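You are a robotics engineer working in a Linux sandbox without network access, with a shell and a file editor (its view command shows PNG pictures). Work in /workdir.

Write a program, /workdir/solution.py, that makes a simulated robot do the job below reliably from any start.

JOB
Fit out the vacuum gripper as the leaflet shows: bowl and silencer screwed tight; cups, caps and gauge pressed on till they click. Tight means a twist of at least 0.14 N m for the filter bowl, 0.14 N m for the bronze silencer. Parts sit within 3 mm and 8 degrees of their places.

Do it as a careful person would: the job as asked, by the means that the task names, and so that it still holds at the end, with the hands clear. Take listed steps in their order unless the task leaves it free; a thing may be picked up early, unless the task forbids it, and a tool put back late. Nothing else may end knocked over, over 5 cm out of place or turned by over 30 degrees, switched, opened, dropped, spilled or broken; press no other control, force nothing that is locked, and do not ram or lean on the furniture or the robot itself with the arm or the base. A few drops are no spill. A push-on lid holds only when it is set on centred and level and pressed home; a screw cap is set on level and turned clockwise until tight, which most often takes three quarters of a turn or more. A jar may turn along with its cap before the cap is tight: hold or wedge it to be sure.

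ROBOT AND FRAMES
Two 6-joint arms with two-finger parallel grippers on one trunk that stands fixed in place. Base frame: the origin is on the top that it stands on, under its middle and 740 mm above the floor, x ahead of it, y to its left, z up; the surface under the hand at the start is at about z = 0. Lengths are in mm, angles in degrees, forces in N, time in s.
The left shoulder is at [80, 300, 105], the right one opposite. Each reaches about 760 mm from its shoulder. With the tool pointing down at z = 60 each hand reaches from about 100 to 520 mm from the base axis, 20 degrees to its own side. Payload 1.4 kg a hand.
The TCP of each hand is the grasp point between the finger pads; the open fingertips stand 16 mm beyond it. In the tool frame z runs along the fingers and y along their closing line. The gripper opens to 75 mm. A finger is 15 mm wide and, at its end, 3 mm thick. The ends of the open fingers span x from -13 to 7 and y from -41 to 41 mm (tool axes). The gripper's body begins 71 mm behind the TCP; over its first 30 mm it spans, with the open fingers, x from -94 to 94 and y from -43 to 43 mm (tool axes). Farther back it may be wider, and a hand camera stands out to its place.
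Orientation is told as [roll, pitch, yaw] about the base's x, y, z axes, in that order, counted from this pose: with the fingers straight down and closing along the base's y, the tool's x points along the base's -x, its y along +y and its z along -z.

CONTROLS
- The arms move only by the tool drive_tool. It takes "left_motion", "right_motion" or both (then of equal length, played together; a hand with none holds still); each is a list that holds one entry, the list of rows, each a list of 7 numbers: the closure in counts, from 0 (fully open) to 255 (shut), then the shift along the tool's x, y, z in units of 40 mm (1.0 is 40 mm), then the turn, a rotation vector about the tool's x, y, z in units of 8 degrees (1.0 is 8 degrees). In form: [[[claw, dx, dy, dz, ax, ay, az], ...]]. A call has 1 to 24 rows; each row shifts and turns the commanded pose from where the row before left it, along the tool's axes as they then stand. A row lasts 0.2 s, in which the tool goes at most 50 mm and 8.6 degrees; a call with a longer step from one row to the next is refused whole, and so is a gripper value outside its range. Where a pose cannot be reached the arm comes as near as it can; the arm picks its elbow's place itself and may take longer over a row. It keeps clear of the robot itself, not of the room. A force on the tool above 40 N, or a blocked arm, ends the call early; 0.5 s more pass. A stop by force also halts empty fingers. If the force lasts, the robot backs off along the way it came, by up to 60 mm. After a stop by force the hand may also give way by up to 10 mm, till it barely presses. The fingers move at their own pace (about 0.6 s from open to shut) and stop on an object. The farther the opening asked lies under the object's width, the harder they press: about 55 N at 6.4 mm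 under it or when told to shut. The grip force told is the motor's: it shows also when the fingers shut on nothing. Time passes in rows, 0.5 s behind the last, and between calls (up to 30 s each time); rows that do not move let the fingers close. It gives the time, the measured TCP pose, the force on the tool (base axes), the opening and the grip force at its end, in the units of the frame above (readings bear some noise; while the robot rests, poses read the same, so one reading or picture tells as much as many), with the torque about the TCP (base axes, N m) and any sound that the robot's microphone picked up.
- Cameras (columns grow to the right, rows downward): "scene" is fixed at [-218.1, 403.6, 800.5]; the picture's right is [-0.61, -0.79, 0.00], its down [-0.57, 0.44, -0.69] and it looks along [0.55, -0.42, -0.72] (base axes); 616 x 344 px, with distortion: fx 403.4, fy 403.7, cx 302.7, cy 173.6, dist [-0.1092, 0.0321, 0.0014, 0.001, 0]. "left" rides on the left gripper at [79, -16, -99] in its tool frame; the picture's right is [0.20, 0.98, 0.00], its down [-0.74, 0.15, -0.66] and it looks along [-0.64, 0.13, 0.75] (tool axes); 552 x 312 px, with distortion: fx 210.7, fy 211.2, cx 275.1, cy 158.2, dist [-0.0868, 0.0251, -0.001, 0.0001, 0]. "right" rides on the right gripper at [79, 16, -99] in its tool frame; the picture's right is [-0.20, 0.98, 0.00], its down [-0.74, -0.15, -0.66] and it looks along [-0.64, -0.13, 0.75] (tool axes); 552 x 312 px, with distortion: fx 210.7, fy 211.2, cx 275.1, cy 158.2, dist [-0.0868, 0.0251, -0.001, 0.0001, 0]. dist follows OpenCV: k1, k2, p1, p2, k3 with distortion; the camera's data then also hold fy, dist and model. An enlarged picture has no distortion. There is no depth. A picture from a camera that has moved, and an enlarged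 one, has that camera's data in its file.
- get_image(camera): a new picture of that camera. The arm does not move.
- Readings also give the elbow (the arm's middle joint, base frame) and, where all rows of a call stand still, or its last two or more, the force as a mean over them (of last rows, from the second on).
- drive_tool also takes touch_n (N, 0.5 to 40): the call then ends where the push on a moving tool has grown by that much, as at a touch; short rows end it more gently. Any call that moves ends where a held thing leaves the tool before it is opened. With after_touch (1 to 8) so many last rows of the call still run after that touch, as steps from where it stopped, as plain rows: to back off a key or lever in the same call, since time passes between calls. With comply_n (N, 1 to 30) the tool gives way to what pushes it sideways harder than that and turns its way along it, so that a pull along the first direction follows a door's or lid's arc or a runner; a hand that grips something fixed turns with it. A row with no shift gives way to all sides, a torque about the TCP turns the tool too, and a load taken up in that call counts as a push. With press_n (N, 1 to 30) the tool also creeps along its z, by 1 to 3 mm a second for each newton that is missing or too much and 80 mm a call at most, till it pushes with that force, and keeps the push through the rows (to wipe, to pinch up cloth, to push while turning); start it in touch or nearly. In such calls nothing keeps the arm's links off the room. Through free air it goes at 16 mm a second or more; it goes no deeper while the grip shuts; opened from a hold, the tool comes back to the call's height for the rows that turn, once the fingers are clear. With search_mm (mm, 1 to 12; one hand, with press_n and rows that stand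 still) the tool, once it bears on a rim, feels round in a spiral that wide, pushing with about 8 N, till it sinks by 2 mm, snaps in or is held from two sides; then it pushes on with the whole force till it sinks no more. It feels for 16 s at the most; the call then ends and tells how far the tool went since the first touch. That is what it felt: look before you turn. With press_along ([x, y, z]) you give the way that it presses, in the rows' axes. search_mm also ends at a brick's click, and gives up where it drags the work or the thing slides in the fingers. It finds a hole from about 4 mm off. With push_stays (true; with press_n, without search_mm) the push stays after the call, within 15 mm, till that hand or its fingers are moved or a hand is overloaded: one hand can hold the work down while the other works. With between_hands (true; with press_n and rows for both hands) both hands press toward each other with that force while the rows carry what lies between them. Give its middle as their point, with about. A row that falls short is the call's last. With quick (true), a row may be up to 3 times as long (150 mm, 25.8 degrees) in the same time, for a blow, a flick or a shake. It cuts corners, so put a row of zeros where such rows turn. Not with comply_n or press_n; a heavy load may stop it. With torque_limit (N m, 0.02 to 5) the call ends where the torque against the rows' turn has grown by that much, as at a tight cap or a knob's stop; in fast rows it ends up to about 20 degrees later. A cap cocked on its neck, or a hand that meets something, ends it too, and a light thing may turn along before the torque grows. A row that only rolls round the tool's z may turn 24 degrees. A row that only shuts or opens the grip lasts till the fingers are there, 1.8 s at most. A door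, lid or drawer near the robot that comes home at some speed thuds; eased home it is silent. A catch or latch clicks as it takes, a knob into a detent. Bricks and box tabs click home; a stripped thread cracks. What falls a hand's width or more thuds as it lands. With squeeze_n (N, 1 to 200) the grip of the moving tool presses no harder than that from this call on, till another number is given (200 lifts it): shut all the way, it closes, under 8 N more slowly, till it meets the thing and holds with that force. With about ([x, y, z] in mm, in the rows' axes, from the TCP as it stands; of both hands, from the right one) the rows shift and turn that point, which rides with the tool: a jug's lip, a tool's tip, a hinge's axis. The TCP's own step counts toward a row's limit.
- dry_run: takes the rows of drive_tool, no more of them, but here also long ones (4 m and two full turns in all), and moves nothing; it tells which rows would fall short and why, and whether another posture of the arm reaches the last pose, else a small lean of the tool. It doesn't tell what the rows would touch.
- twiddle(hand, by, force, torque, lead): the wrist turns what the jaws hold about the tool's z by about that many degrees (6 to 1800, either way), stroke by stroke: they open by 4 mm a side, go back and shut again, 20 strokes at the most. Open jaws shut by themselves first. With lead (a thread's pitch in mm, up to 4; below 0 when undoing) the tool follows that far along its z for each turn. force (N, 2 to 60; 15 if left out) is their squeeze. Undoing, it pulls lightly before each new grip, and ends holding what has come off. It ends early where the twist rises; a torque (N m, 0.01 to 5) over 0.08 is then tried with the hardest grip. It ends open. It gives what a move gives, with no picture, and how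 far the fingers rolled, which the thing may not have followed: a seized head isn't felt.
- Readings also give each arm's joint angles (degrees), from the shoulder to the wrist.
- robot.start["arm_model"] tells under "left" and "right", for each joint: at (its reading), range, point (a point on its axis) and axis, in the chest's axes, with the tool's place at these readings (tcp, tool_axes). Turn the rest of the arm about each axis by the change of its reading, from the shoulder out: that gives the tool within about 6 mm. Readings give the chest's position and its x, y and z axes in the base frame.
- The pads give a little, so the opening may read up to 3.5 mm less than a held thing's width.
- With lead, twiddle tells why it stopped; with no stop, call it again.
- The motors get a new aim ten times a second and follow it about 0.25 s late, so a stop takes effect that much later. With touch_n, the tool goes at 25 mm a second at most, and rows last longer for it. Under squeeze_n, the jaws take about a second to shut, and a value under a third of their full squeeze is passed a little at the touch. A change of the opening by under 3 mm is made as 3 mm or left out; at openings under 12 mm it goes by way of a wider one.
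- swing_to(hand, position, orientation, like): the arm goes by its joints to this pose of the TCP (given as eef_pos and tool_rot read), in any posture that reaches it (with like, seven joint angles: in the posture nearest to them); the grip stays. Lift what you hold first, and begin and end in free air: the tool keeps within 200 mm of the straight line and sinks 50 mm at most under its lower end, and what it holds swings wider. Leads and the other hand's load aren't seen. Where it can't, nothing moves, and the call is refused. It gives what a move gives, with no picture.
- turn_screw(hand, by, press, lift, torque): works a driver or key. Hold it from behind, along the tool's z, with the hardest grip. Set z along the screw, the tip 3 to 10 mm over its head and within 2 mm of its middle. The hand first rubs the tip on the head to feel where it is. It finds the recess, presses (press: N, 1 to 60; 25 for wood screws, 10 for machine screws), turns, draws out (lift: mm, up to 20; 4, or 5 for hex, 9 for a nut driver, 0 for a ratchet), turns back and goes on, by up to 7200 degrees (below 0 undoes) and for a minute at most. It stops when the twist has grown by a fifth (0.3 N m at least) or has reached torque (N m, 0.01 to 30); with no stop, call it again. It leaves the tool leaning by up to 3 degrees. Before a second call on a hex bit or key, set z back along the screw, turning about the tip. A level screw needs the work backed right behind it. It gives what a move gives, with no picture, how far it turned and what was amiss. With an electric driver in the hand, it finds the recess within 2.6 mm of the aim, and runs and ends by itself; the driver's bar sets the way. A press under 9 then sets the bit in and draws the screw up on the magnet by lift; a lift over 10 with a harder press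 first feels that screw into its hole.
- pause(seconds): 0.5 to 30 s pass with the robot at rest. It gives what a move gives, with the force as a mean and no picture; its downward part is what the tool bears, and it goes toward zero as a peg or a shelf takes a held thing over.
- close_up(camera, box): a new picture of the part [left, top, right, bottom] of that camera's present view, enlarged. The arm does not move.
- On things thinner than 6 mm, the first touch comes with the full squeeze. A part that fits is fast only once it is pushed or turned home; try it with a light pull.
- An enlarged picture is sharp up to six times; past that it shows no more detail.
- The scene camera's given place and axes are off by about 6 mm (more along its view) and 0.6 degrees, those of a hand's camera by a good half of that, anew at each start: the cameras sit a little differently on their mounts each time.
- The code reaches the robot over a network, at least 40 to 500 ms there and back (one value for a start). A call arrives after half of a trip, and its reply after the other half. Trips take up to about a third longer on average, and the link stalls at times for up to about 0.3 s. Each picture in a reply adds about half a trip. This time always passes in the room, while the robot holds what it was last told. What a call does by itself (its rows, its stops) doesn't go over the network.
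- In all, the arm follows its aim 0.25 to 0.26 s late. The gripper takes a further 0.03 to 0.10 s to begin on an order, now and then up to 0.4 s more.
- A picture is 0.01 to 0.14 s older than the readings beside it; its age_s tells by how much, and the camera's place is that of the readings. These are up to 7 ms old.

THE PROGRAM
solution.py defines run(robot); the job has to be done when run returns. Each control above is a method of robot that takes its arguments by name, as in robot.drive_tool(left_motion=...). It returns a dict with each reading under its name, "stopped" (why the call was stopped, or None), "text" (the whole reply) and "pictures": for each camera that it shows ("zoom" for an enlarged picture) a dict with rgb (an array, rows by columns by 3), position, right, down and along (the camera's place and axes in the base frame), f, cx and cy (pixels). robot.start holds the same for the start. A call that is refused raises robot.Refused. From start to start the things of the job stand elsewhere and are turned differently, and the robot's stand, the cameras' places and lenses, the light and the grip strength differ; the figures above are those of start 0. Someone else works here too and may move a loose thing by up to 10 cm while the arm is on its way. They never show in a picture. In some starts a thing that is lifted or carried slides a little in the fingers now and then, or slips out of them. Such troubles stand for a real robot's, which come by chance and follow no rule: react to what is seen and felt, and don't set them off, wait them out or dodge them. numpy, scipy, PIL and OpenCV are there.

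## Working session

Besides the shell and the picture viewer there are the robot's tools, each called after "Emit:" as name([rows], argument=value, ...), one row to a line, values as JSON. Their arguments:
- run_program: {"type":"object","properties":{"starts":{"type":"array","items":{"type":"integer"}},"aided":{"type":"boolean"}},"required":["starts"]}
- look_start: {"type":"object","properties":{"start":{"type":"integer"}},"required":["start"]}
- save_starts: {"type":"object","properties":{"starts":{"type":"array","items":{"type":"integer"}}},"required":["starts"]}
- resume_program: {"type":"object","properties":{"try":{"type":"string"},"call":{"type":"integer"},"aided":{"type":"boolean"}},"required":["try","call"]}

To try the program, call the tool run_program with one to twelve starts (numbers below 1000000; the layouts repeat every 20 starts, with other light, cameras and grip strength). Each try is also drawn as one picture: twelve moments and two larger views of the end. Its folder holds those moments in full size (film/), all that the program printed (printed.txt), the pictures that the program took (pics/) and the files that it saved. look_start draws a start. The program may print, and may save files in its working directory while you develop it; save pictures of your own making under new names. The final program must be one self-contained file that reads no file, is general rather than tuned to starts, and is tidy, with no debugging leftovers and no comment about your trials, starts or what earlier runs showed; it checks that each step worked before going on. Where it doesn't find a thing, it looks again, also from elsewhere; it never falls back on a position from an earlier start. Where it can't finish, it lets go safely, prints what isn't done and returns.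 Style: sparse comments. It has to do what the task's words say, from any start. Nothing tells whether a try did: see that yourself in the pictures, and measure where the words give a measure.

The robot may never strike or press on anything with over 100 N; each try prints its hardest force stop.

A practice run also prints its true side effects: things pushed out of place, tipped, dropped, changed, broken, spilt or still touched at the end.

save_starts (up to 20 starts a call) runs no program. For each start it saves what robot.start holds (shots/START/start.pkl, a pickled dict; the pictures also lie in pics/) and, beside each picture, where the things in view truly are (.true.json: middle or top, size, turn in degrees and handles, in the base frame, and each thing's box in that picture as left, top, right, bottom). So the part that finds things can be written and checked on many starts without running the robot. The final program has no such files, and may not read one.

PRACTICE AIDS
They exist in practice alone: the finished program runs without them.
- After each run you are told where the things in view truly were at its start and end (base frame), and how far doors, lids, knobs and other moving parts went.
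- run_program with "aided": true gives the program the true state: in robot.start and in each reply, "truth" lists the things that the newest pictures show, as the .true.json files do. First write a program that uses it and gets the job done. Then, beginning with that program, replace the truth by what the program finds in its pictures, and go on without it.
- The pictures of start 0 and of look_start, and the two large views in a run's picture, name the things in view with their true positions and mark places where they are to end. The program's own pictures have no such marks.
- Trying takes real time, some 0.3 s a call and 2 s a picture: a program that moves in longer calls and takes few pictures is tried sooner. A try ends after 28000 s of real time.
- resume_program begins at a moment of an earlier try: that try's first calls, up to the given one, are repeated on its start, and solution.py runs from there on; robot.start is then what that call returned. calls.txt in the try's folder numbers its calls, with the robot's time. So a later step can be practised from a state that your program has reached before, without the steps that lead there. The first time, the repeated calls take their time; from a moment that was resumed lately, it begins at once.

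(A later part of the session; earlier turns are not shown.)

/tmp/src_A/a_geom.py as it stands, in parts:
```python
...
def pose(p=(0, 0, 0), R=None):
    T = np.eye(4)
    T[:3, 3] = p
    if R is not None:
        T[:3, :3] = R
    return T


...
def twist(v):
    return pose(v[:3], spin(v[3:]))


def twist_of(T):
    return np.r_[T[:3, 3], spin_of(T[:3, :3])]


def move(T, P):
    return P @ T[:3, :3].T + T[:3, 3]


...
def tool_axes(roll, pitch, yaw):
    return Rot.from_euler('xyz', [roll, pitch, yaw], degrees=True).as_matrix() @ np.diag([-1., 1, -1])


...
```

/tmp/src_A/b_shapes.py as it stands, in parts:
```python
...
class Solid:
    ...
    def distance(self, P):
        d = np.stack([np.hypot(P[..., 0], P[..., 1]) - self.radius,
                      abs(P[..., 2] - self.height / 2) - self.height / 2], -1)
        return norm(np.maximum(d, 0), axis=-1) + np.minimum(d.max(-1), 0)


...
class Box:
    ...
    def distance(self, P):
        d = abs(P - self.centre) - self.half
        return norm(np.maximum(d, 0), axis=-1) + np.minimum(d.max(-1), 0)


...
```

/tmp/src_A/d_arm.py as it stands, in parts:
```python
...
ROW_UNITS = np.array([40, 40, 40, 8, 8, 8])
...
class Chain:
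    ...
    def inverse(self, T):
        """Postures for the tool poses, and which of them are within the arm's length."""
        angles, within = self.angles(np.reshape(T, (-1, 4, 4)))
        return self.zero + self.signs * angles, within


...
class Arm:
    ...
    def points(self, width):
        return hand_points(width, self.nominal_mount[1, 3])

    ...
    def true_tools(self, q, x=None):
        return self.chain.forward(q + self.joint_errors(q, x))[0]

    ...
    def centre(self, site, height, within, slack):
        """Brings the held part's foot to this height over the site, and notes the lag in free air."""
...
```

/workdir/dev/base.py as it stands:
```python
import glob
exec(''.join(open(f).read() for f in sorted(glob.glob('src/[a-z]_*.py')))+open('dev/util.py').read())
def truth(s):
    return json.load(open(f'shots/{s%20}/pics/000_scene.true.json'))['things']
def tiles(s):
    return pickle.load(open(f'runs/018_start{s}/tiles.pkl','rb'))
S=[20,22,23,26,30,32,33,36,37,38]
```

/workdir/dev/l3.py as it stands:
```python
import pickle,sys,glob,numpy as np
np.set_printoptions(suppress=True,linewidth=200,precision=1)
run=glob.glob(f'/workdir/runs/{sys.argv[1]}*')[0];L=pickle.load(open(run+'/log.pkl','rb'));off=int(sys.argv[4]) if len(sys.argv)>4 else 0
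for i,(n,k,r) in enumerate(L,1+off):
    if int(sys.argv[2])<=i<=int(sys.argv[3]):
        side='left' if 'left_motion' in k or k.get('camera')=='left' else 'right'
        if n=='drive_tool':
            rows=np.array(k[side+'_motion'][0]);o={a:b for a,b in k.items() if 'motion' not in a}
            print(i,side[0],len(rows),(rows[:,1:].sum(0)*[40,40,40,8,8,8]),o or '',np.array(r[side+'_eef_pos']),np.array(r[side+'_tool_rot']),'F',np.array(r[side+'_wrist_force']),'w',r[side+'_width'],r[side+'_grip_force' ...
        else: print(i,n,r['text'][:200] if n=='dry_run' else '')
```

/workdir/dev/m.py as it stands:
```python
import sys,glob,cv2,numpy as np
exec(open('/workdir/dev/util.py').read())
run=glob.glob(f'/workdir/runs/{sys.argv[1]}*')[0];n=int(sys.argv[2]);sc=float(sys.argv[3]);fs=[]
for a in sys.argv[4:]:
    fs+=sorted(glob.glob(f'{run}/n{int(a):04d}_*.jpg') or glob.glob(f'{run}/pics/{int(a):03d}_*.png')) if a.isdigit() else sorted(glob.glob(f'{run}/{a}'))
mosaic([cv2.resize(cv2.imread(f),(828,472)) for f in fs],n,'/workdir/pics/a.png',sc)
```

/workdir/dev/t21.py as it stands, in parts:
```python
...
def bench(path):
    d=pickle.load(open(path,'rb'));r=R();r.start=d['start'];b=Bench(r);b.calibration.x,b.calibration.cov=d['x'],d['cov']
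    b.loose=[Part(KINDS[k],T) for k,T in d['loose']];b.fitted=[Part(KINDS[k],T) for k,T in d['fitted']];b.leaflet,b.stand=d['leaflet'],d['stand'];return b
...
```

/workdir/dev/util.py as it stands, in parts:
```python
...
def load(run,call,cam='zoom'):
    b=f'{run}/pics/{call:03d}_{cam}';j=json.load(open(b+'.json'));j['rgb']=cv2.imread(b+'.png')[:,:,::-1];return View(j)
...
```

```bash
cd /workdir; python3 dev/l3.py 026_start83 345 388 | cut -c1-170; python3 dev/m.py 026_start83 3 .6 'n0286_m*' 'n035[1-9]_*' 'n036*_held*' 'n037[5-9]_loose*' 'n0387_m*'
```

```text
345 r 3 [ 0.3 -0.1  4.1 -0.1  0.1  0. ]  [ 289.6 -174.6   22.9] [  1.2  -1.7 104.8] F [-0.2  0.7  4.8] w 30.0 50.9  
346 r 2 [-1.   0.1 -6.1  0.1 -0.3  0.3]  [ 289.1 -174.    23.2] [  1.2  -1.6 105. ] F [-1.3 -0.8 -0.1] w 30.0 51.3  
347 r 1 [-0. -0.  0.  0.  0. -0.] {'squeeze_n': 200} [ 289.2 -174.2   23.1] [  1.2  -1.7 104.6] F [-1.3 -1.5  0.5] w 43.8 0.1  
348 r 7 [ -1.5   0.6 -45.9   0.   -0.   -0. ]  [ 291.  -173.3   64.8] [  1.6  -1.5 104.7] F [ 0.   0.2 -0.7] w 43.8 0.0  
349 dry_run every row is in reach
350 r 24 [ 175.  -285.8 -154.2   30.9  -13.7  146.9]  [ 266.7 -508.4  218. ] [ -0.2 -24.9 -44.9] F [ 2.6 -1.7  2.4] w 43.8 0.2  
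351 dry_run every row is in reach
352 l 24 [-123.6 -677.4  208.1   59.7  -20.4   83.8]  [376.3 -91.7 129.8] [  0.1 -46.2 -56.9] F [-4.1  4.8 -1.7] w 50.7 0.2  
353 l 6 [  22.8 -103.4   61.     9.    -2.6    8.8]  [ 299.2 -171.1   73.6] [  0.5 -49.1 -70.3] F [-0.4  3.4  0.6] w 50.7 0.1  
354 close_up 
355 l 4 [  8.1 -13.1   2.8   0.7   0.3   0.7]  [ 286.1 -172.5   63.3] [  0.7 -48.6 -71.7] F [ 1.1 -0.1  0.8] w 50.7 0.0  
356 l 8 [28.  -2.  24.1 -0.  -0.1 -0.1]  [ 283.4 -173.1   27.4] [  0.8 -48.7 -71.9] F [ 1.3 -0.2  0.4] w 50.7 0.0  
357 close_up 
358 l 2 [ 1.2  1.6  0.3  0.  -0.  -0.2]  [ 284.3 -172.9   25.7] [  0.7 -48.7 -71.8] F [-0.4  0.   0. ] w 50.7 0.1  
359 l 1 [-0. -0.  0. -0. -0. -0.] {'squeeze_n': 55} [ 285.  -173.2   25.8] [  0.8 -48.9 -71.8] F [-0.4  0.4  0.9] w 30.6 50.7  
360 l 5 [-22.9   0.3 -20.   -0.   -0.    0. ]  [ 283.1 -168.8   42.4] [  0.4 -47.1 -71.5] F [ 0.7 -0.3 -1.5] w 30.6 50.7  
361 close_up 
362 dry_run every row is in reach
363 l 22 [ 142.6   98.5  -84.7   12.    60.6 -118.2]  [126.1  56.7  54.3] [-1.4 42.  38.8] F [ 0.7 -0.9 -1. ] w 30.6 51.2  
364 close_up 
365 l 3 [-4.7  3.9  5.1  1.6  2.8  0.2]  [123.2  58.2  48.3] [-3.4 44.7 38.6] F [-2.9  0.6  0.2] w 30.6 51.0  
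366 l 3 [-3.8  0.9  2.  -0.3  0.1  0.1]  [122.3  61.   43.7] [-3.1 44.8 38.6] F [-4.1  0.7 -1.1] w 30.6 51.1  
367 l 3 [-3.  -1.8  2.9  0.   0.   0.1]  [123.8  60.9  41.5] [-2.8 45.1 38.9] F [-1.8 -0.1  1.4] w 30.6 50.8  
368 l 3 [-2.2 -0.7  3.5  0.1 -0.3  0.4]  [123.3  58.6  41.3] [-3.3 46.  38.5] F [2.4 0.  2.8] w 30.6 50.7  
369 l 3 [-3.4  0.7  2.1 -0.1 -1.2  0.1]  [122.9  58.2  41. ] [-3.3 46.  38.5] F [-0.7  2.2  4.5] w 30.6 51.4  
370 l 2 [ 7.3  1.3 -5.3  0.3  1.6 -1.2]  [121.9  59.3  41.7] [-2.4 46.2 39.8] F [ 1.8  0.2 -1.3] w 30.6 50.3  
371 l 1 [ 0. -0.  0. -0.  0.  0.] {'squeeze_n': 200} [121.9  58.9  42.8] [-2.7 46.  39.5] F [ 2.2 -0.6 -0.9] w 43.5 0.1  
372 l 6 [ 27.7  -1.5 -26.8   0.   -0.    0.1]  [122.8  59.4  80. ] [-3.  46.  39.5] F [ 2.6 -0.8  1.2] w 43.5 0.1  
373 dry_run every row is in reach
374 l 21 [-357.9  191.  -296.7   -6.   -70.4   14.6]  [267.7 506.4 217.8] [ -0.3 -24.8  45.6] F [-1.  -1.3 -1.7] w 43.5 0.1  
375 dry_run every row is in reach
376 r 24 [  -6.3  694.5  151.6  -42.2   12.2 -117.3]  [147.6  43.6  85. ] [  1.  -13.8  79. ] F [ 0.3 -1.7 -0.1] w 51.9 0.0  
377 r 2 [-1.  29.5  6.9 -1.2  0.5 -4.8]  [118.9  50.6  77.9] [  1.2 -12.9  84.1] F [1.2 2.7 1.6] w 51.9 0.0  
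378 close_up 
379 r 7 [ 6.4  0.9 33.2 -0.2 -0.2 -0.4]  [117.5  52.9  44.7] [  1.1 -13.4  84.6] F [0.4 0.  0.8] w 51.9 0.2  
380 close_up 
381 r 1 [ 0.  0. -0.  0. -0. -0.] {'squeeze_n': 55} [116.5  52.8  44.5] [  1.3 -13.4  84.8] F [1.2 1.7 4.2] w 30.9 51.1  
382 r 5 [ -7.1   0.7 -29.2   0.   -0.   -0. ]  [116.8  50.5  67.4] [  1.4 -12.6  84.8] F [-0.7 -0.3 -2. ] w 30.9 51.1  
383 close_up 
384 dry_run every row is in reach
385 r 14 [  89.4 -298.9  -68.4    2.1   -0.2    9.1]  [407.  -69.2 122.8] [  1.5 -13.2  75.6] F [0.7 0.7 0.5] w 30.9 51.1  
386 close_up 
387 close_up 
388 r 3 [ 1.1 -3.8  5.9  0.  -0.2 -0. ]  [411.6 -68.9 117. ] [  1.3 -13.3  75.6] F [1.8 1.4 2. ] w 30.9 50.7  
```

View /workdir/pics/a.png

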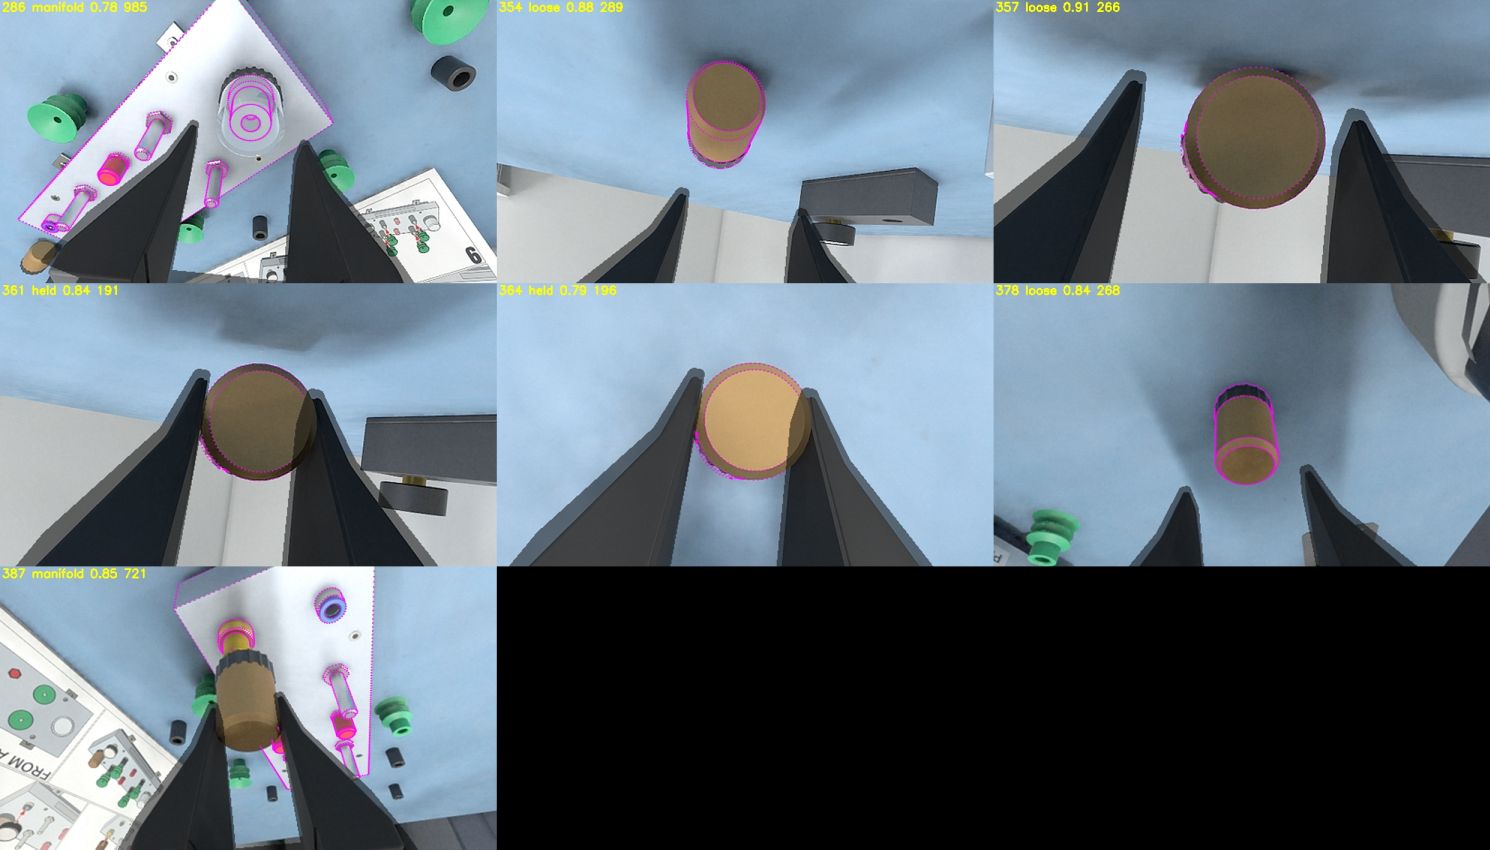

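```bash
cd /workdir; cat > dev/t41.py <<'E'
exec(open('dev/t21.py').read().split("if __name__")[0])
run,st,lo,hi=sys.argv[1],sys.argv[2],int(sys.argv[3]),int(sys.argv[4]);spot=np.array(eval(sys.argv[5]),float)
b=bench(f'runs/{run}/state_{st}.pkl');L=pickle.load(open(f'runs/{run}/log.pkl','rb'))
p=min(b.loose,key=lambda p:norm(p.centre[:2]-spot));print(p.kind.name,p.centre)
last={}
for i,(n,k,r) in enumerate(L,1):
    if n!='drive_tool': continue
    for arm in b.arms:
        s=arm.side
        if lo<=i<=hi and s+'_motion' in k:
            T=last[s];out=[]
            for row in k[s+'_motion'][0]:
                T=T@twist(np.array(row[1:])*ROW_UNITS);tool=arm.true_tools(arm.chain.inverse(T)[0])[0];P=arm.points(50)
                d=p.kind.shape.distance(move(inv(p.T)@tool,P));out.append((d.min(),P[d.argmin()],tool))
            j=int(np.argmin([o[0] for o in out]))
            if out[j][0]<70: print(i,s,[int(o[0]) for o in out],out[j][1],twist_of(out[j][2])[:3])
        last[s]=pose(r[s+'_eef_pos'],tool_axes(*r[s+'_tool_rot']))
E
python3 dev/t41.py 026_start83 5 286 378 "(304,33)"; for s in 75 78 92 86 82 79 74; do echo $s; grep -B4 -A4 "no longer" runs/026_start$s/log.txt | grep "plan\|no longer\|set down" | head -6; done
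```

```text
cup [303.84  32.91  18.07]
353 left [86, 85, 89, 83, 70, 65] [ 101.      4.98 -106.  ] [ 300.48 -161.42   67.97]
355 left [69, 71, 72, 72] [ 101.      4.98 -106.  ] [ 294.89 -165.6    67.7 ]
356 left [70, 69, 69, 69, 69, 70, 70, 70] [ 101.      4.98 -106.  ] [ 285.56 -166.57   44.48]
358 left [69, 69] [ 101.      4.98 -106.  ] [ 284.96 -166.05   23.66]
360 left [69, 69, 70, 71, 71] [ 101.      4.98 -106.  ] [ 285.22 -167.17   38.1 ]
363 left [69, 81, 96, 95, 96, 95, 104, 116, 110, 105, 98, 86, 72, 64, 59, 55, 45, 35, 34, 47, 59, 66] [-97. -56. -50.] [138.69  48.06  63.79]
365 left [64, 67, 67] [-97. -56. -65.] [124.16  60.56  49.62]
366 left [67, 67, 67] [-97. -56. -65.] [122.72  61.24  45.14]
367 left [68, 67, 67] [-97. -56. -65.] [122.98  61.91  38.63]
368 left [67, 67, 67] [-97. -56. -65.] [122.98  61.91  36.52]
369 left [66, 67, 67] [-97. -56. -65.] [122.81  61.38  38.37]
371 left [69] [-97. -56. -65.] [121.24  61.54  40.71]
372 left [69, 69, 69, 70, 70, 70] [-97. -56. -65.] [121.21  61.18  49.37]
376 right [475, 462, 447, 430, 412, 389, 364, 338, 313, 284, 255, 225, 196, 167, 139, 113, 91, 77, 71, 61, 58, 68, 89, 115] [ -6. -28.  16.] [229.36  12.11  98.67]
75
filter element plan right tilt 21 lean 21 at [ 418.7 -205.6   13. ] # 153
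filter element: it is no longer where it was
filter element plan right tilt 21 lean 21 at [ 497.6 -236.6   13. ] # 164
78
cap plan right tilt 7 lean 7 at [ 475.1 -273.9    9. ] # 88
cap: it is no longer where it was
cap plan right tilt 7 lean 7 at [ 490.4 -330.6    9. ] # 100
sleeve plan right tilt 0 lean 0 at [409.7 -53.8  12.8] # 653
sleeve: it is no longer where it was
sleeve plan right tilt 0 lean 0 at [409.6 -53.2  12.8] # 677
92
cap plan right tilt 28 lean -28 at [ 145.6 -347.2    9. ] # 163
cap: it is no longer where it was
cap plan right tilt 7 lean 7 at [ 204.9 -324.6    9. ] # 179
86
sleeve plan left tilt 28 lean 28 at [497.3 171.7  12.8] # 620
sleeve: it is no longer where it was
sleeve plan left tilt 28 lean 28 at [514.5 117.1  12.8] # 631
82
cup plan left tilt 28 lean 28 at [515.7 221.9  18.1] # 759
cup: it is no longer where it was
cup plan left tilt 28 lean 28 at [340.  232.9  18.1] # 770
79
silencer plan right tilt 0 lean 0 at [ 363.1 -399.6   22.6] # 456
silencer: it is no longer where it was
silencer plan right tilt 0 lean 90 at [ 384.6 -400.3   15.9] # 467
cup plan right tilt 14 lean 14 at [134.  185.2  21.1] # 919
cup: it is no longer where it was
cup plan left tilt 21 lean 21 at [477.2 259.6  18.1] # 933
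74
cup plan right tilt 14 lean 14 at [468.8 -61.9  16.1] # 917
cup: it is no longer where it was
cup plan right tilt 14 lean 14 at [468.1 -60.9  18.1] # 930
cup: it is no longer where it was
cup plan right tilt 14 lean 14 at [470.3 -60.3  18.1] # 944
```

```bash
cd /workdir; ls; wc -l src/*.py dev/*.py | tail -70; cat mk.sh
```

```text
__pycache__
dev
mk.sh
pics
runs
shots
solution.py
src
start0
   206 src/c_vision.py
   142 src/c_zfind.py
   362 src/d_arm.py
   118 src/e_plan.py
   588 src/f_job.py
     7 dev/base.py
    35 dev/base0.py
    10 dev/cmp.py
    60 dev/fit0.py
    11 dev/h8.py
   102 dev/head.py
    24 dev/kin0.py
    14 dev/l.py
    14 dev/l2.py
    10 dev/l3.py
     6 dev/m.py
    12 dev/sum.py
    44 dev/t1.py
    55 dev/t10.py
    11 dev/t11.py
    26 dev/t12.py
     8 dev/t13.py
    70 dev/t14.py
     5 dev/t15.py
     5 dev/t16.py
     6 dev/t17.py
    18 dev/t18.py
     9 dev/t19.py
    26 dev/t2.py
    14 dev/t20.py
    15 dev/t21.py
     7 dev/t22.py
    17 dev/t23.py
     7 dev/t24.py
     7 dev/t25.py
    47 dev/t3.py
    15 dev/t30.py
    13 dev/t31.py
    31 dev/t32.py
    12 dev/t33.py
    16 dev/t34.py
    28 dev/t35.py
    18 dev/t36.py
    13 dev/t37.py
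    11 dev/t38.py
     6 dev/t39.py
     9 dev/t4.py
     9 dev/t40.py
    17 dev/t41.py
    16 dev/t5.py
    47 dev/t6.py
    12 dev/t7.py
    32 dev/t8.py
    19 dev/t9.py
    35 dev/util.py
    52 dev/x1.py
    15 dev/x10.py
     7 dev/x11.py
     1 dev/x12.py
    16 dev/x13.py
     2 dev/x14.py
    22 dev/x2.py
    14 dev/x3.py
    15 dev/x4.py
    28 dev/x5.py
    18 dev/x6.py
     8 dev/x7.py
    25 dev/x8.py
    29 dev/x9.py
  2982 total
#!/bin/bash
cd /workdir; cat src/[a-z]_*.py dev/head.py dev/$1.py > solution.py; python3 -m py_compile solution.py && echo built
```

```bash
cd /workdir; cat src/e_plan.py
```

```text
# ---------------------------------------------------------------- planning

LEANS = (0, 7, 14, 21, 28)
TURNS = np.array([pose(R=spin(Z * turn)) for turn in range(0, 360, 10)])
HARD = 60


def rate(arm, tools, rise, opening, things):
    """A cost for each tool pose, low where it and the pose above it are roomy and well in reach."""
    cost = np.full(len(tools), 1e4)
    i = np.flatnonzero((tools[:, 2, 2] < -.45) & (abs(tools[:, 2, 1]) < .2))
    both = np.stack([tools[i], pose(Z * rise) @ tools[i]], 1)
    q, margin = arm.postures(both.reshape(-1, 4, 4))
    margin = margin.reshape(-1, 2).min(1)
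    room = np.zeros(len(i))
    room[margin > 1] = clearance(both[margin > 1].reshape(-1, 4, 4), arm.points(opening), things, 30).reshape(-1, 2).min(1)
    cost[i] = 40 / np.maximum(room - 1.5, .01) + 30 / np.maximum(margin - 1, .01) + abs(q[::2, 5]) / 100
    for tool in arm.refused:
        cost[apart(tools, tool) < 35] += 2 * HARD
    return cost


class Planner:
    """Finds the cheapest way for a part to its place: straight there, or by way of the table."""

    def __init__(self, bench, part, place):
        self.arms, self.part, self.kind, self.things = bench.arms, part, part.kind, bench.obstacles(part)
        self.goal = bench.calibration.manifold() @ pose((*place, part.kind.seat))
        self.open, self.ajar = part.kind.opening, part.kind.width + 11
        self.known_stops = {}

    def mountings(self, arm, hold):
        """Tool poses all round the place, and their costs."""
        kind, tools, lean = self.kind, self.goal @ TURNS @ inv(hold), angle(hold[:3, 2], -Z)
        cost = rate(arm, tools, kind.clear - kind.seat + 10, self.ajar, self.things) + 100 * max(hold[0, 2] - .1, 0)
        if kind.lead:
            strokes = np.cumprod([np.roll(cost < HARD, k) for k in range(24)], 0).sum(0)
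            return cost + 60 / np.maximum(strokes - 2, .1) + (lean / 4.5) ** 2, tools
        return cost + (lean / 9) ** 2, tools

    def spots(self, arms, count):
        """Free places on the table within reach of these arms, the best first."""
        grid = np.array([(x, y, 0.) for x in range(120, 480, 20) for y in range(-520, 521, 20)])
        room = np.min([shape.distance(move(inv(T), grid + Z * 15)) for shape, T in self.things], 0)
        reach = np.max([abs(norm(grid - arm.chain.base, axis=1) - 320) for arm in arms], 0)
        merit = np.minimum(room, 90) - np.maximum(reach - 60, 0) / 2 - norm(grid - self.part.centre, axis=1) / 40
        merit[room < self.kind.shape.bound + 12] = -np.inf
        for _ in range(count):
            best = grid[merit.argmax()]
            merit[norm(grid - best, axis=1) < 45] = -np.inf
            yield best

    def stops(self, arm):
        """Poses in which this arm may leave the part on the table, with the cost of going on from there."""
        kind, upright = self.kind, self.part.standing
        rest, last, hold = min(((self.mountings(other, kind.hold(lean))[0].min(), other, kind.hold(lean))
                                for other in self.arms for lean in LEANS), key=lambda way: way[0])
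        poses, costs = [], []
        for spot in [*self.spots((arm, last), 5), *self.spots((arm,), 0 if arm is last or upright else 3)]:
            around = pose(spot) @ TURNS
            again = rate(last, around @ inv(hold), kind.grip + 18, self.open, self.things).min()
            for tilt in kind.stands:
                poses.append(around @ kind.resting(tilt))
                costs.append(np.full(len(around), rest + 10 + (again if upright else min(again, 25)) + abs(tilt) / 2))
            if not upright:
                holds = [kind.hold(lean) @ flip for lean in (-48, 58) for flip in TURNS[::18]]
                tools = np.vstack([around @ kind.resting(90) @ inv(other) for other in holds])
                again = np.min([rate(other, tools, kind.width + 14, self.open, self.things).reshape(4, -1) for other in self.arms], (0, 1))
                for tilt in (90, 108):
                    poses += [around @ kind.resting(tilt) @ flip for flip in TURNS[::18]]
                    costs += [rest + 45 + np.minimum(again, 40) + (tilt - 90) / 3] * 2
        return np.reshape(poses, (-1, 4, 4)), np.ravel(costs)

    def aside(self, arm, hold):
        """A last resort that suits any hold: the cost of leaving the part on the table just as it is held, and its pose."""
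        tools = np.array([pose(spot, tool_axes(0, -lean, yaw)) for spot in self.spots((arm,), 4)
                          for yaw in range(0, 360, 20) for lean in (0, 25)])
        tools[:, 2, 3] += 5 - lowest(tools, np.vstack([arm.points(self.ajar), move(hold, self.kind.points)]))
        cost = rate(arm, tools, 25, self.ajar, self.things)
        return 3 * HARD + cost.min(), tools[cost.argmin()] @ hold

    def onward(self, arm, hold, direct=True, limit=1e4):
        """The cheapest next move with the part in this hold: its cost and a pose on the table, or None to mount it."""
        best = self.mountings(arm, hold)[0].min() if direct else 1e4, None
        if min(best[0], limit) > 22:
            if arm not in self.known_stops:
                self.known_stops[arm] = self.stops(arm)
            poses, costs = self.known_stops[arm]
            i = np.flatnonzero(costs + 3 < min(best[0], limit))
            if len(i):
                costs = costs[i] + rate(arm, poses[i] @ inv(hold), 25, self.ajar, self.things)
                best = min(best, (costs.min(), poses[i[costs.argmin()]]), key=lambda way: way[0])
        if min(best[0], limit) > 3 * HARD:
            best = min(best, self.aside(arm, hold), key=lambda way: way[0])
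        return best

    def pick(self):
        """The cheapest grasp by which the part gets to its place: cost, arm, tool pose and hold."""
        part, picks = self.part, []
        for arm in self.arms:
            for lean in (-28, -14) + LEANS if part.standing else range(-180, 180, 6):
                hold = self.kind.hold(lean)
                tools = part.T @ TURNS @ inv(hold)
                if tools[:, 2, 2].min() < -.45:
                    cost = rate(arm, tools, part.hover, self.open, self.things) + 40 * abs(tools[:, 2, 1])
                    cost += (np.degrees(np.arccos(-tools[:, 2, 2].clip(-1, 1))) / 18) ** 2
                    for i in np.argsort(cost)[:6 * (cost.min() < HARD)]:
                        eye = (tools[i] @ arm.mount())[:3, 3]
                        cost[i] -= 6 * (~hidden(move(part.T, self.kind.points[::3]), eye, self.things)).mean()
                    picks.append((cost.min() + 6, arm, tools[cost.argmin()], hold))
        best = 1e4, None, None, None
        for cost, arm, tool, hold in sorted(picks, key=lambda pick: pick[0]):
            if cost < min(HARD, best[0] - 3):
                cost += self.onward(arm, hold, limit=best[0] - cost)[0]
                best = min(best, (cost, arm, tool, hold), key=lambda way: way[0])
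        return best
```

```bash
cd /workdir; sed -n 1,420p src/f_job.py
```

```text
# ---------------------------------------------------------------- the work

PARKED = np.array([-45, -5, 88, 72, 90, 0.])
TWIST = .38
ARM_BASE = [Box((-36, -100, 0), (36, 100, 3)), post(42, 0, 60, 1), post(55, 60, 150, 1), post(45, 150, 220, 1)]
ROBOT = [(shape, pose((60, y, 0))) for y in (-300, 300) for shape in ARM_BASE] + [(post(45, 0, 600, 1), pose())]
TABLE = np.array([(x, y, 10.) for x in range(40, 680, 25) for y in range(-625, 626, 25)])
VANTAGES = np.array([(heading, shoulder, 90 - shoulder, 80, *wrist) for heading in range(-50, 101, 15)
                     for shoulder in (-20, 0, 20) for wrist in ((50, 105), (130, -105))], float)


class Missing(Trouble):
    """A whole search has found nothing."""


class Part:
    """A part and its pose; `stuck` tells that it needs a new grasp."""

    def __init__(self, kind, T):
        self.kind, self.T, self.stuck = kind, T, False

    @property
    def centre(self):
        return move(self.T, self.kind.shape.centre)

    @property
    def standing(self):
        return self.T[2, 2] > .98

    @property
    def hover(self):
        """How far over its grasp the fingertips are well clear of it."""
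        return 18 + (self.kind.grip if self.standing else np.ptp(move(self.T, self.kind.points)[:, 2]) - 4)


class Fingers:
    centre, bound = Z * 0, 0

    def __init__(self, width):
        self.width = width

    def edges(self, eye):
        return finger_outline(self.width)


class Bench:
    def __init__(self, robot):
        self.robot = robot
        self.calibration = Calibration()
        self.arms = [Arm(robot, side, self.calibration) for side in ('left', 'right')]
        self.loose, self.fitted, self.lost_at = [], [], []
        self.leaflet = self.stand = None

    def assembly(self):
        return MANIFOLD + [(part.kind.shape, part.T) for part in self.fitted]

    def obstacles(self, but=None):
        W = self.calibration.manifold()
        things = [(LEAFLET, self.leaflet), (STAND, self.stand)] + [(shape, W @ T) for shape, T in self.assembly() + FEET]
        things += [(part.kind.shape, part.T) for part in self.loose if part is not but]
        return ROBOT + [thing for thing in things if thing[1] is not None]

    def hand(self, arm):
        if arm.held is None:
            return arm.points(arm.opening)
        return np.vstack([arm.points(arm.width), move(arm.hold, arm.held.kind.points)])

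    def travel(self, arm, goal, beyond=()):
        path = arm.route(goal, beyond, self.hand(arm), self.obstacles())
        if path is not None and not arm.follow(path):
            raise Trouble('stopped on the way')
        return path is not None

    def park(self, arm):
        return abs(arm.q - PARKED).max() < 8 or self.travel(arm, PARKED)

    def go(self, arm, posture, beyond=()):
        return all(self.park(other) for other in self.arms if other is not arm) and self.travel(arm, posture, beyond)

    def reach(self, arm, tool, height):
        """Goes to a height above the tool pose, and makes sure that the arm may go on to it."""
        near = np.array([shifted(tool, d) for d in (Z * height, X * 5, Y * 5, -X * 5, -Y * 5)])
        postures, margin = arm.postures(near)
        if not self.go(arm, postures[0], postures[margin > .5]):
            arm.refused.append(tool)
            raise Trouble('no free way')

    # ------------------------------------------------------------ seeing with a hand camera

    def sight_fingers(self, arm):
        view = arm.look(2, Z * 2.)
        view.masked[:] = 0
        fit = Fit(view, [(Fingers(arm.width), pose())], inv(arm.mount()), freedoms(3.5, .25, arm.mount()[:3, 3])).solve()
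        if fit.share > .6:
            N = freedoms(.4, .1)
            self.calibration.update(lambda x: twist_of(arm.mount(x) @ fit.M), N @ N.T + 4 * fit.spread())

    def sight_manifold(self, arm, view):
        """Fits the manifold in the arm's view and learns from it; None if it doesn't show."""
        known = self.calibration
        M = inv(view.T) @ known.manifold()
        covers = [(part.kind.shape, inv(known.manifold()) @ part.T) for part in self.loose]
        if arm.held:
            covers.append((arm.held.kind.shape, inv(known.manifold()) @ arm.tool() @ arm.hold))

        def misfit(x, M):
            return twist_of(inv(M) @ inv(arm.tool(x) @ arm.mount(x)) @ known.manifold(x))

        H, N = known.slopes(lambda x: misfit(x, M), known.x)[1], freedoms(1.5, .3, inv(M)[:3, 3])
        fit = Fit(view, self.assembly(), M, np.linalg.cholesky(H @ known.cov @ H.T + N @ N.T), covers)
        if view.shows(view.trace(M, *fit.outline())[0]).sum() < 200:
            return None
        fit = fit.solve(2)
        if fit.share < .53 or fit.count < 150:
            return None
        N = freedoms(.5, .12, inv(fit.M)[:3, 3])
        known.update(lambda x: misfit(x, fit.M), N @ N.T + 9 * fit.spread())
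        view.T = arm.tool() @ arm.mount()
        return fit

    def sight_loose(self, view, part, spread):
        shape, lying = part.kind.shape, abs(part.T[2, 2]) < .9
        covers = [(s, inv(part.T) @ T) for s, T in self.obstacles(part)]
        free = freedoms([spread, spread, 2.5], [.5, .5, (2 + spread / 2) * lying], shape.centre, part.T[:3, :3].T)
        fit = Fit(view, [(shape, pose())], inv(view.T) @ part.T, free, covers).solve()
        if fit.share < .5 or fit.count < 40:
            return False
        seen = view.T @ fit.M
        R = spin(Z * spin_of(seen[:3, :3] @ part.T[:3, :3].T)) @ part.T[:3, :3]
        part.T = pose(move(seen, shape.centre) - R @ shape.centre, R)
        return True

    def sight_placed(self, arm, kind, place):
        """How high over the manifold a part sits on this place, or None."""
        self.sight_manifold(arm, arm.look(1.5))
        T = pose((*place, kind.seat + 1))
        M = inv(arm.tool() @ arm.mount()) @ self.calibration.manifold() @ T
        view = arm.look(2.5, move(arm.mount() @ M, kind.shape.centre))
        covers = [(shape, inv(T) @ other) for shape, other in self.assembly()]
        fit = Fit(view, [(kind.shape, pose())], M, freedoms([.8, .8, 3.5], [1, 1, 0]), covers).solve()
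        return (T @ inv(M) @ fit.M)[2, 3] if fit.share > .5 else None

    def sight_held(self, arm):
        """Measures how the part sits in the fingers, in which it may have swung round."""
        shape, closing = arm.held.kind.shape, arm.hold[1, :3]
        view = arm.look(np.clip(110 / shape.bound / 1.6, 2.4, 4.5), move(arm.hold, shape.centre))
        squashed = pose(R=np.eye(3) - np.outer(closing, closing) * max(0, 1 - (arm.width + 3.4) / arm.held.kind.width))
        best, least = None, .45
        for swing in (0, 16, -16, 32, -32, 48, -48):
            hold = pose(Z * 4, spin(Y * swing)) @ shifted(arm.hold, -Z * 4)
            shift, turn = ([3.5, 1.5, 3.5], [5, 5, 0]) if swing else ([1.5, .8, 2], [1, 3, 0])
            free = freedoms(shift, turn, move(inv(hold), Z * 8.), hold[:3, :3].T)
            fit = Fit(view, [(shape, squashed)], inv(arm.mount()) @ hold, free).solve()
            if fit.share > least + .1 * bool(swing) and fit.count > 30:
                best, least = fit, fit.share - .1 * bool(swing)
            if least > .6:
                break
        if best:
            arm.hold = arm.mount() @ best.M
        return best is not None

    def learn_arm(self, arm):
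        """Looks at the manifold from close by with the wrist at three angles."""
        side = np.sign(arm.chain.base[1])
        middle = move(self.calibration.manifold(), Y * 50 * side)
        back = unit((arm.chain.base - middle) * [1, 1, 0])
        for roll in (0, -60 * side, 50 * side):
            axes = [tool_axes(0, -lean, arm.heading(middle) + roll) for lean in (10, 20, 30)]
            tools = [pose(middle + back * off + R @ unit(arm.mount()[:3, 3]) * 110, R) for off in range(0, 200, 35) for R in axes]
            for q, margin in zip(*arm.postures(np.array(tools))):
                if margin > 3 and self.go(arm, q):
                    self.sight_manifold(arm, arm.look(1.4))
                    break

    # ------------------------------------------------------------ surveying

    def overlook(self, wanted, most):
        """Yields views from above, each from where a hand sees most of the table points still wanted."""
        things, stations = self.obstacles(), []
        for arm in self.arms:
            view = View(self.robot.start['pictures'][arm.side])
            arm.mask_hand(view, 12)
            view.masked = cv2.dilate(view.masked, np.ones((25, 25)), borderValue=1, borderType=cv2.BORDER_CONSTANT)
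            tools = arm.true_tools(VANTAGES)
            for q, tool, room in zip(VANTAGES, tools, clearance(tools, arm.points(12), things)):
                view.T = tool @ arm.mount()
                seen = view.shows(view.project(TABLE)) & (unit(view.T[:3, 3] - TABLE)[:, 2] > .75)
                if room > 40 and wanted @ seen > 0:
                    seen[seen] = ~hidden(TABLE[seen], view.T[:3, 3], [thing for thing in things if thing[0].bound > 50])
                    stations.append((arm, q, seen))
        for _ in range(most):
            gains = [wanted @ seen / (1 + abs(q - arm.q).sum() / 900) for arm, q, seen in stations]
            arm, q, seen = stations.pop(int(np.argmax(gains)))
            wanted[seen] *= .03
            arm.opening = 12
            if self.go(arm, q):
                yield arm, arm.look(1)

    def find_manifold(self):
        known, views = self.calibration, []
        for arm, view in self.overlook(1. * (abs(TABLE[:, 0] - 350) < 110) * (abs(TABLE[:, 1]) < 300), 8):
            views = views[-2:] + [view]
            place, score = locate_manifold(views)
            if score > .45:
                x, cov, T = known.x, known.cov, view.T
                tries = []
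                for turn in (0, -180):
                    known.x, known.cov, view.T = np.r_[place + [0, 0, turn], x[3:]], cov, T
                    fit = self.sight_manifold(arm, view)
                    tries.append((fit.score if fit else 0, known.x, known.cov))
                score, known.x, known.cov = max(tries, key=lambda t: t[0])
                if score:
                    return
        raise Missing('it is not in sight')

    def find_leaflet(self):
        views = []
        for arm, view in self.overlook(1. * (abs(TABLE[:, 0] - 560) < 70) * (abs(TABLE[:, 1]) < 420), 5):
            self.sight_manifold(arm, view)
            self.mask_known(view)
            views.append(view)
            T, score = locate_leaflet(views)
            self.leaflet = T if score > .4 else None
            if score > .72:
                return

    def mask_known(self, view, but=None):
        for shape, T in self.obstacles(but):
            if shape is STAND and GAUGE in self.missing():
                continue
            Q = move(inv(view.T) @ T, hull_points(shape))
            if Q[:, 2].max() > 30:
                Q[:, 2] = np.maximum(Q[:, 2], 30)
                view.masked |= view.hull(view.pixel(Q), 3 * view.f / Q[:, 2].mean() + 1)

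    def missing(self):
        present = [part.kind for part in self.loose + self.fitted + [arm.held for arm in self.arms if arm.held]]
        return [kind for kind in KINDS if present.count(kind) < len(kind.places)] + [None] * (self.stand is None)

    def enrol(self, found, least):
        for score, kind, T in sorted(found, key=lambda f: -f[0]):
            if kind is None and score > least - .2 and self.stand is None:
                self.stand = T
            elif kind and score > least and kind in self.missing():
                part = Part(kind, T)
                if all(norm(part.centre - other.centre) > 15 for other in self.loose):
                    self.loose.append(part)

    def survey(self, wanted, most):
        """Looks closely at whatever on the table is not yet known, till nothing is missing."""
        doubtful = []
        for arm, view in self.overlook(wanted, most):
            self.sight_manifold(arm, view)
            odd = ~tint_maps(view)['table']
            self.mask_known(view)
            for u, area in blobs(view, odd & (view.masked == 0), 90):
                spot = view.ground(u, 15)
                if area > 12000 or not view.shows(u[None])[0] or norm(TABLE - spot, axis=1).min() > 25:
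                    continue
                if min(shape.distance(move(inv(T), spot)) for shape, T in ROBOT) < 12:
                    continue
                if unit(view.T[:3, 3] - spot)[2] < .7:
                    around = norm(TABLE - spot, axis=1) < 30
                    wanted[around] = np.minimum(8 * wanted[around], 8)
                    continue
                near = arm.look(4, move(inv(arm.tool()), spot))
                self.mask_known(near)
                found = recognise(near, self.missing())
                self.enrol(found, 1.38)
                doubtful += found
                self.mask_known(view)
                if not self.missing():
                    return
        self.enrol(doubtful, 1.1)

    def search_deck(self):
        """Looks for missing parts that have fallen onto the manifold."""
        deck = self.calibration.manifold()
        for arm, view in self.overlook(np.exp(-norm(TABLE - deck[:3, 3], axis=1) / 80), 3):
            self.sight_manifold(arm, view)
            deck = self.calibration.manifold()
            for y in (-100, 0, 100):
                near = arm.look(2.5, move(inv(arm.tool()) @ deck, Y * y))
                for part in self.fitted:
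                    near.masked |= near.hull(near.project(move(deck @ part.T, part.kind.points)), 2)
                found = recognise(near, [kind for kind in self.missing() if kind], DECK)
                self.enrol([f for f in found if PLATE.distance(move(inv(deck) @ f[2], f[1].shape.centre) * [1, 1, 0]) <= 0], 1.3)
                if not any(self.missing()):
                    return

    # ------------------------------------------------------------ handling

    def lose(self, part, why):
        self.loose = [other for other in self.loose if other is not part]
        self.lost_at.append(part.centre)
        if part.kind is GAUGE:
            self.stand = None
        raise Trouble(why)

    def pick(self, arm, part, tool, hold):
        kind, part.T = part.kind, tool @ hold
        arm.opening = kind.opening
        self.reach(arm, tool, part.hover)
        view = arm.look(1.7, move(inv(arm.tool()), part.centre))
        self.sight_manifold(arm, view)
        if not self.sight_loose(view, part, 7):
            self.lose(part, 'it is no longer where it was')
        for other in self.loose:
            if other is not part and norm(other.centre - part.centre) < 90 and view.shows(view.project(other.centre[None]))[0]:
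                self.sight_loose(view, other, 6)
        if rate(arm, np.array([part.T @ inv(hold)]), part.hover, kind.opening, self.obstacles(part))[0] > 2 * HARD:
            raise Trouble('no room for that grasp')
        arm.settle(shifted(part.T @ inv(hold), Z * (part.hover - 8)), 3, 10, 1)
        if not arm.line(part.T @ inv(hold), 6):
            arm.refused.append(tool)
            self.lose(part, 'the fingers met something')
        if not self.sight_loose(arm.look(3, move(inv(arm.tool()), part.centre)), part, 2):
            self.lose(part, 'it is not between the fingers')
        arm.settle(part.T @ inv(hold), 1.5, 2, 3)
        arm.spread(0, squeeze_n=kind.squeeze)
        arm.held, arm.hold = part, inv(arm.tool()) @ part.T
        arm.hold[1, 3] -= move(arm.hold, kind.shape.centre)[1]
        self.loose.remove(part)
        arm.rise(30 + 18 * (part.centre[2] > DECK), 8)
        self.check_hold(arm)

    def check_hold(self, arm):
        if not arm.holding():
            raise Trouble('it is not in the fingers')
        before = arm.hold
        if self.sight_held(arm) and angle(before[:3, 2], arm.hold[:3, 2]) > 12:
            raise Trouble('it has turned in the fingers')

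    def let_go(self, arm, rise):
        arm.unload(-4 * arm.snapped)
        arm.spread(arm.held.kind.width + 12, squeeze_n=200)
        arm.held, arm.snapped = None, False
        arm.rise(rise, 8)

    def set_down(self, arm, T):
        part = arm.held
        self.reach(arm, T @ inv(arm.hold), 18)
        self.check_hold(arm)
        arm.line(shifted(T @ inv(arm.hold), Z * 8), 6)
        arm.free_lag = arm.lag()
        for _ in range(8):
            if arm.pressed() > 6 or not arm.line(shifted(T @ inv(arm.hold), Z * ((arm.tool() @ arm.hold - T)[2, 3] - 4)), 4):
                break
        tilt = angle(T[:3, 2], Z)
        yaw = np.degrees(np.arctan2(T[1, 2], T[0, 2]))
        rest = pose(R=spin(Z * yaw)) @ part.kind.resting(min(part.kind.rests, key=lambda rest: abs(rest - tilt)))
        part.T = shifted(rest, move(arm.tool() @ arm.hold, part.kind.shape.centre) * [1, 1, 0])
        part.stuck = False
        self.loose.append(part)
        self.let_go(arm, part.hover)

    def site(self, arm, place):
        """The place as this arm sees it now, and whether the picture showed the manifold."""
        view = arm.look(1.5)
        fit = self.sight_manifold(arm, view)
        return (view.T @ fit.M if fit else self.calibration.manifold()) @ pose((*place, 0)), fit is not None

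    def aim(self, arm, place, height):
        """Brings the held part's foot over the place."""
        for _ in range(4):
            site, seen = self.site(arm, place)
            error = arm.foot(site) - Z * height
            if seen and norm(error[:2]) < 2.5 and -2.5 < error[2] < 5:
                break
            arm.steer(site, -.9 * error)
        arm.centre(site, height + .5, .7, 2.5)
        return site

    def ease(self, arm, site):
        """A squeezed cup wedges on the tip of its stem. Lets it spring round and slide on, and takes it again."""
        hold = arm.hold
        arm.spread(33)
        for _ in range(2):
            arm.lower(site, CUP.entry - 6, 11)
        entered = self.sight_held(arm) and arm.foot(site)[2] < CUP.entry - 3
        if entered:
            arm.hold = hold
            arm.spread(41)
            arm.centre(site, CUP.seat + 2, 1.2, 2)
        arm.spread(0)
        self.check_hold(arm)
        return entered

    def enter(self, arm, place):
        """Gets the held part's foot onto or into its place; where it is blocked, tries ever farther around."""
        kind = arm.held.kind
        cost, tools = Planner(self, arm.held, place).mountings(arm, arm.hold)
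        self.reach(arm, tools[cost.argmin()], kind.clear - kind.seat + 12)
        arm.snapped = False
        for attempt in range(10):
            self.check_hold(arm)
            aside = (attempt > 1) * (.9 + .08 * attempt) * np.array([np.cos(attempt * 2.4), np.sin(attempt * 2.4)])
            for height in sorted({kind.clear, kind.entry}, reverse=True):
                site = self.aim(arm, place + aside, height + 3.5)
            entered = arm.lower(site, kind.entry - (2 if kind.lead else 3.5), 9)
            if kind is CUP and arm.width < 28.5 and norm(arm.foot(site)[:2]) < 2.5:
                entered = self.ease(arm, site)
            if entered:
                return site
            arm.unload(kind.clear + 4 - arm.foot(site)[2])
        arm.held.stuck = True
        raise Trouble('it does not go on')

    def press(self, arm, place, site):
        """Pushes till the part clicks; it is taken anew once, since it may slide in the fingers."""
        kind = arm.held.kind
        for again in (False, True):
            if again:
                site = self.regrip(arm, place, site, 0)
            if not arm.snapped:
                arm.spread(0, squeeze_n=50)
            if arm.width > kind.width - 8:
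                arm.lower(site, kind.seat - 2 - kind.grip / 2, 95)
            if arm.snapped:
                return
```

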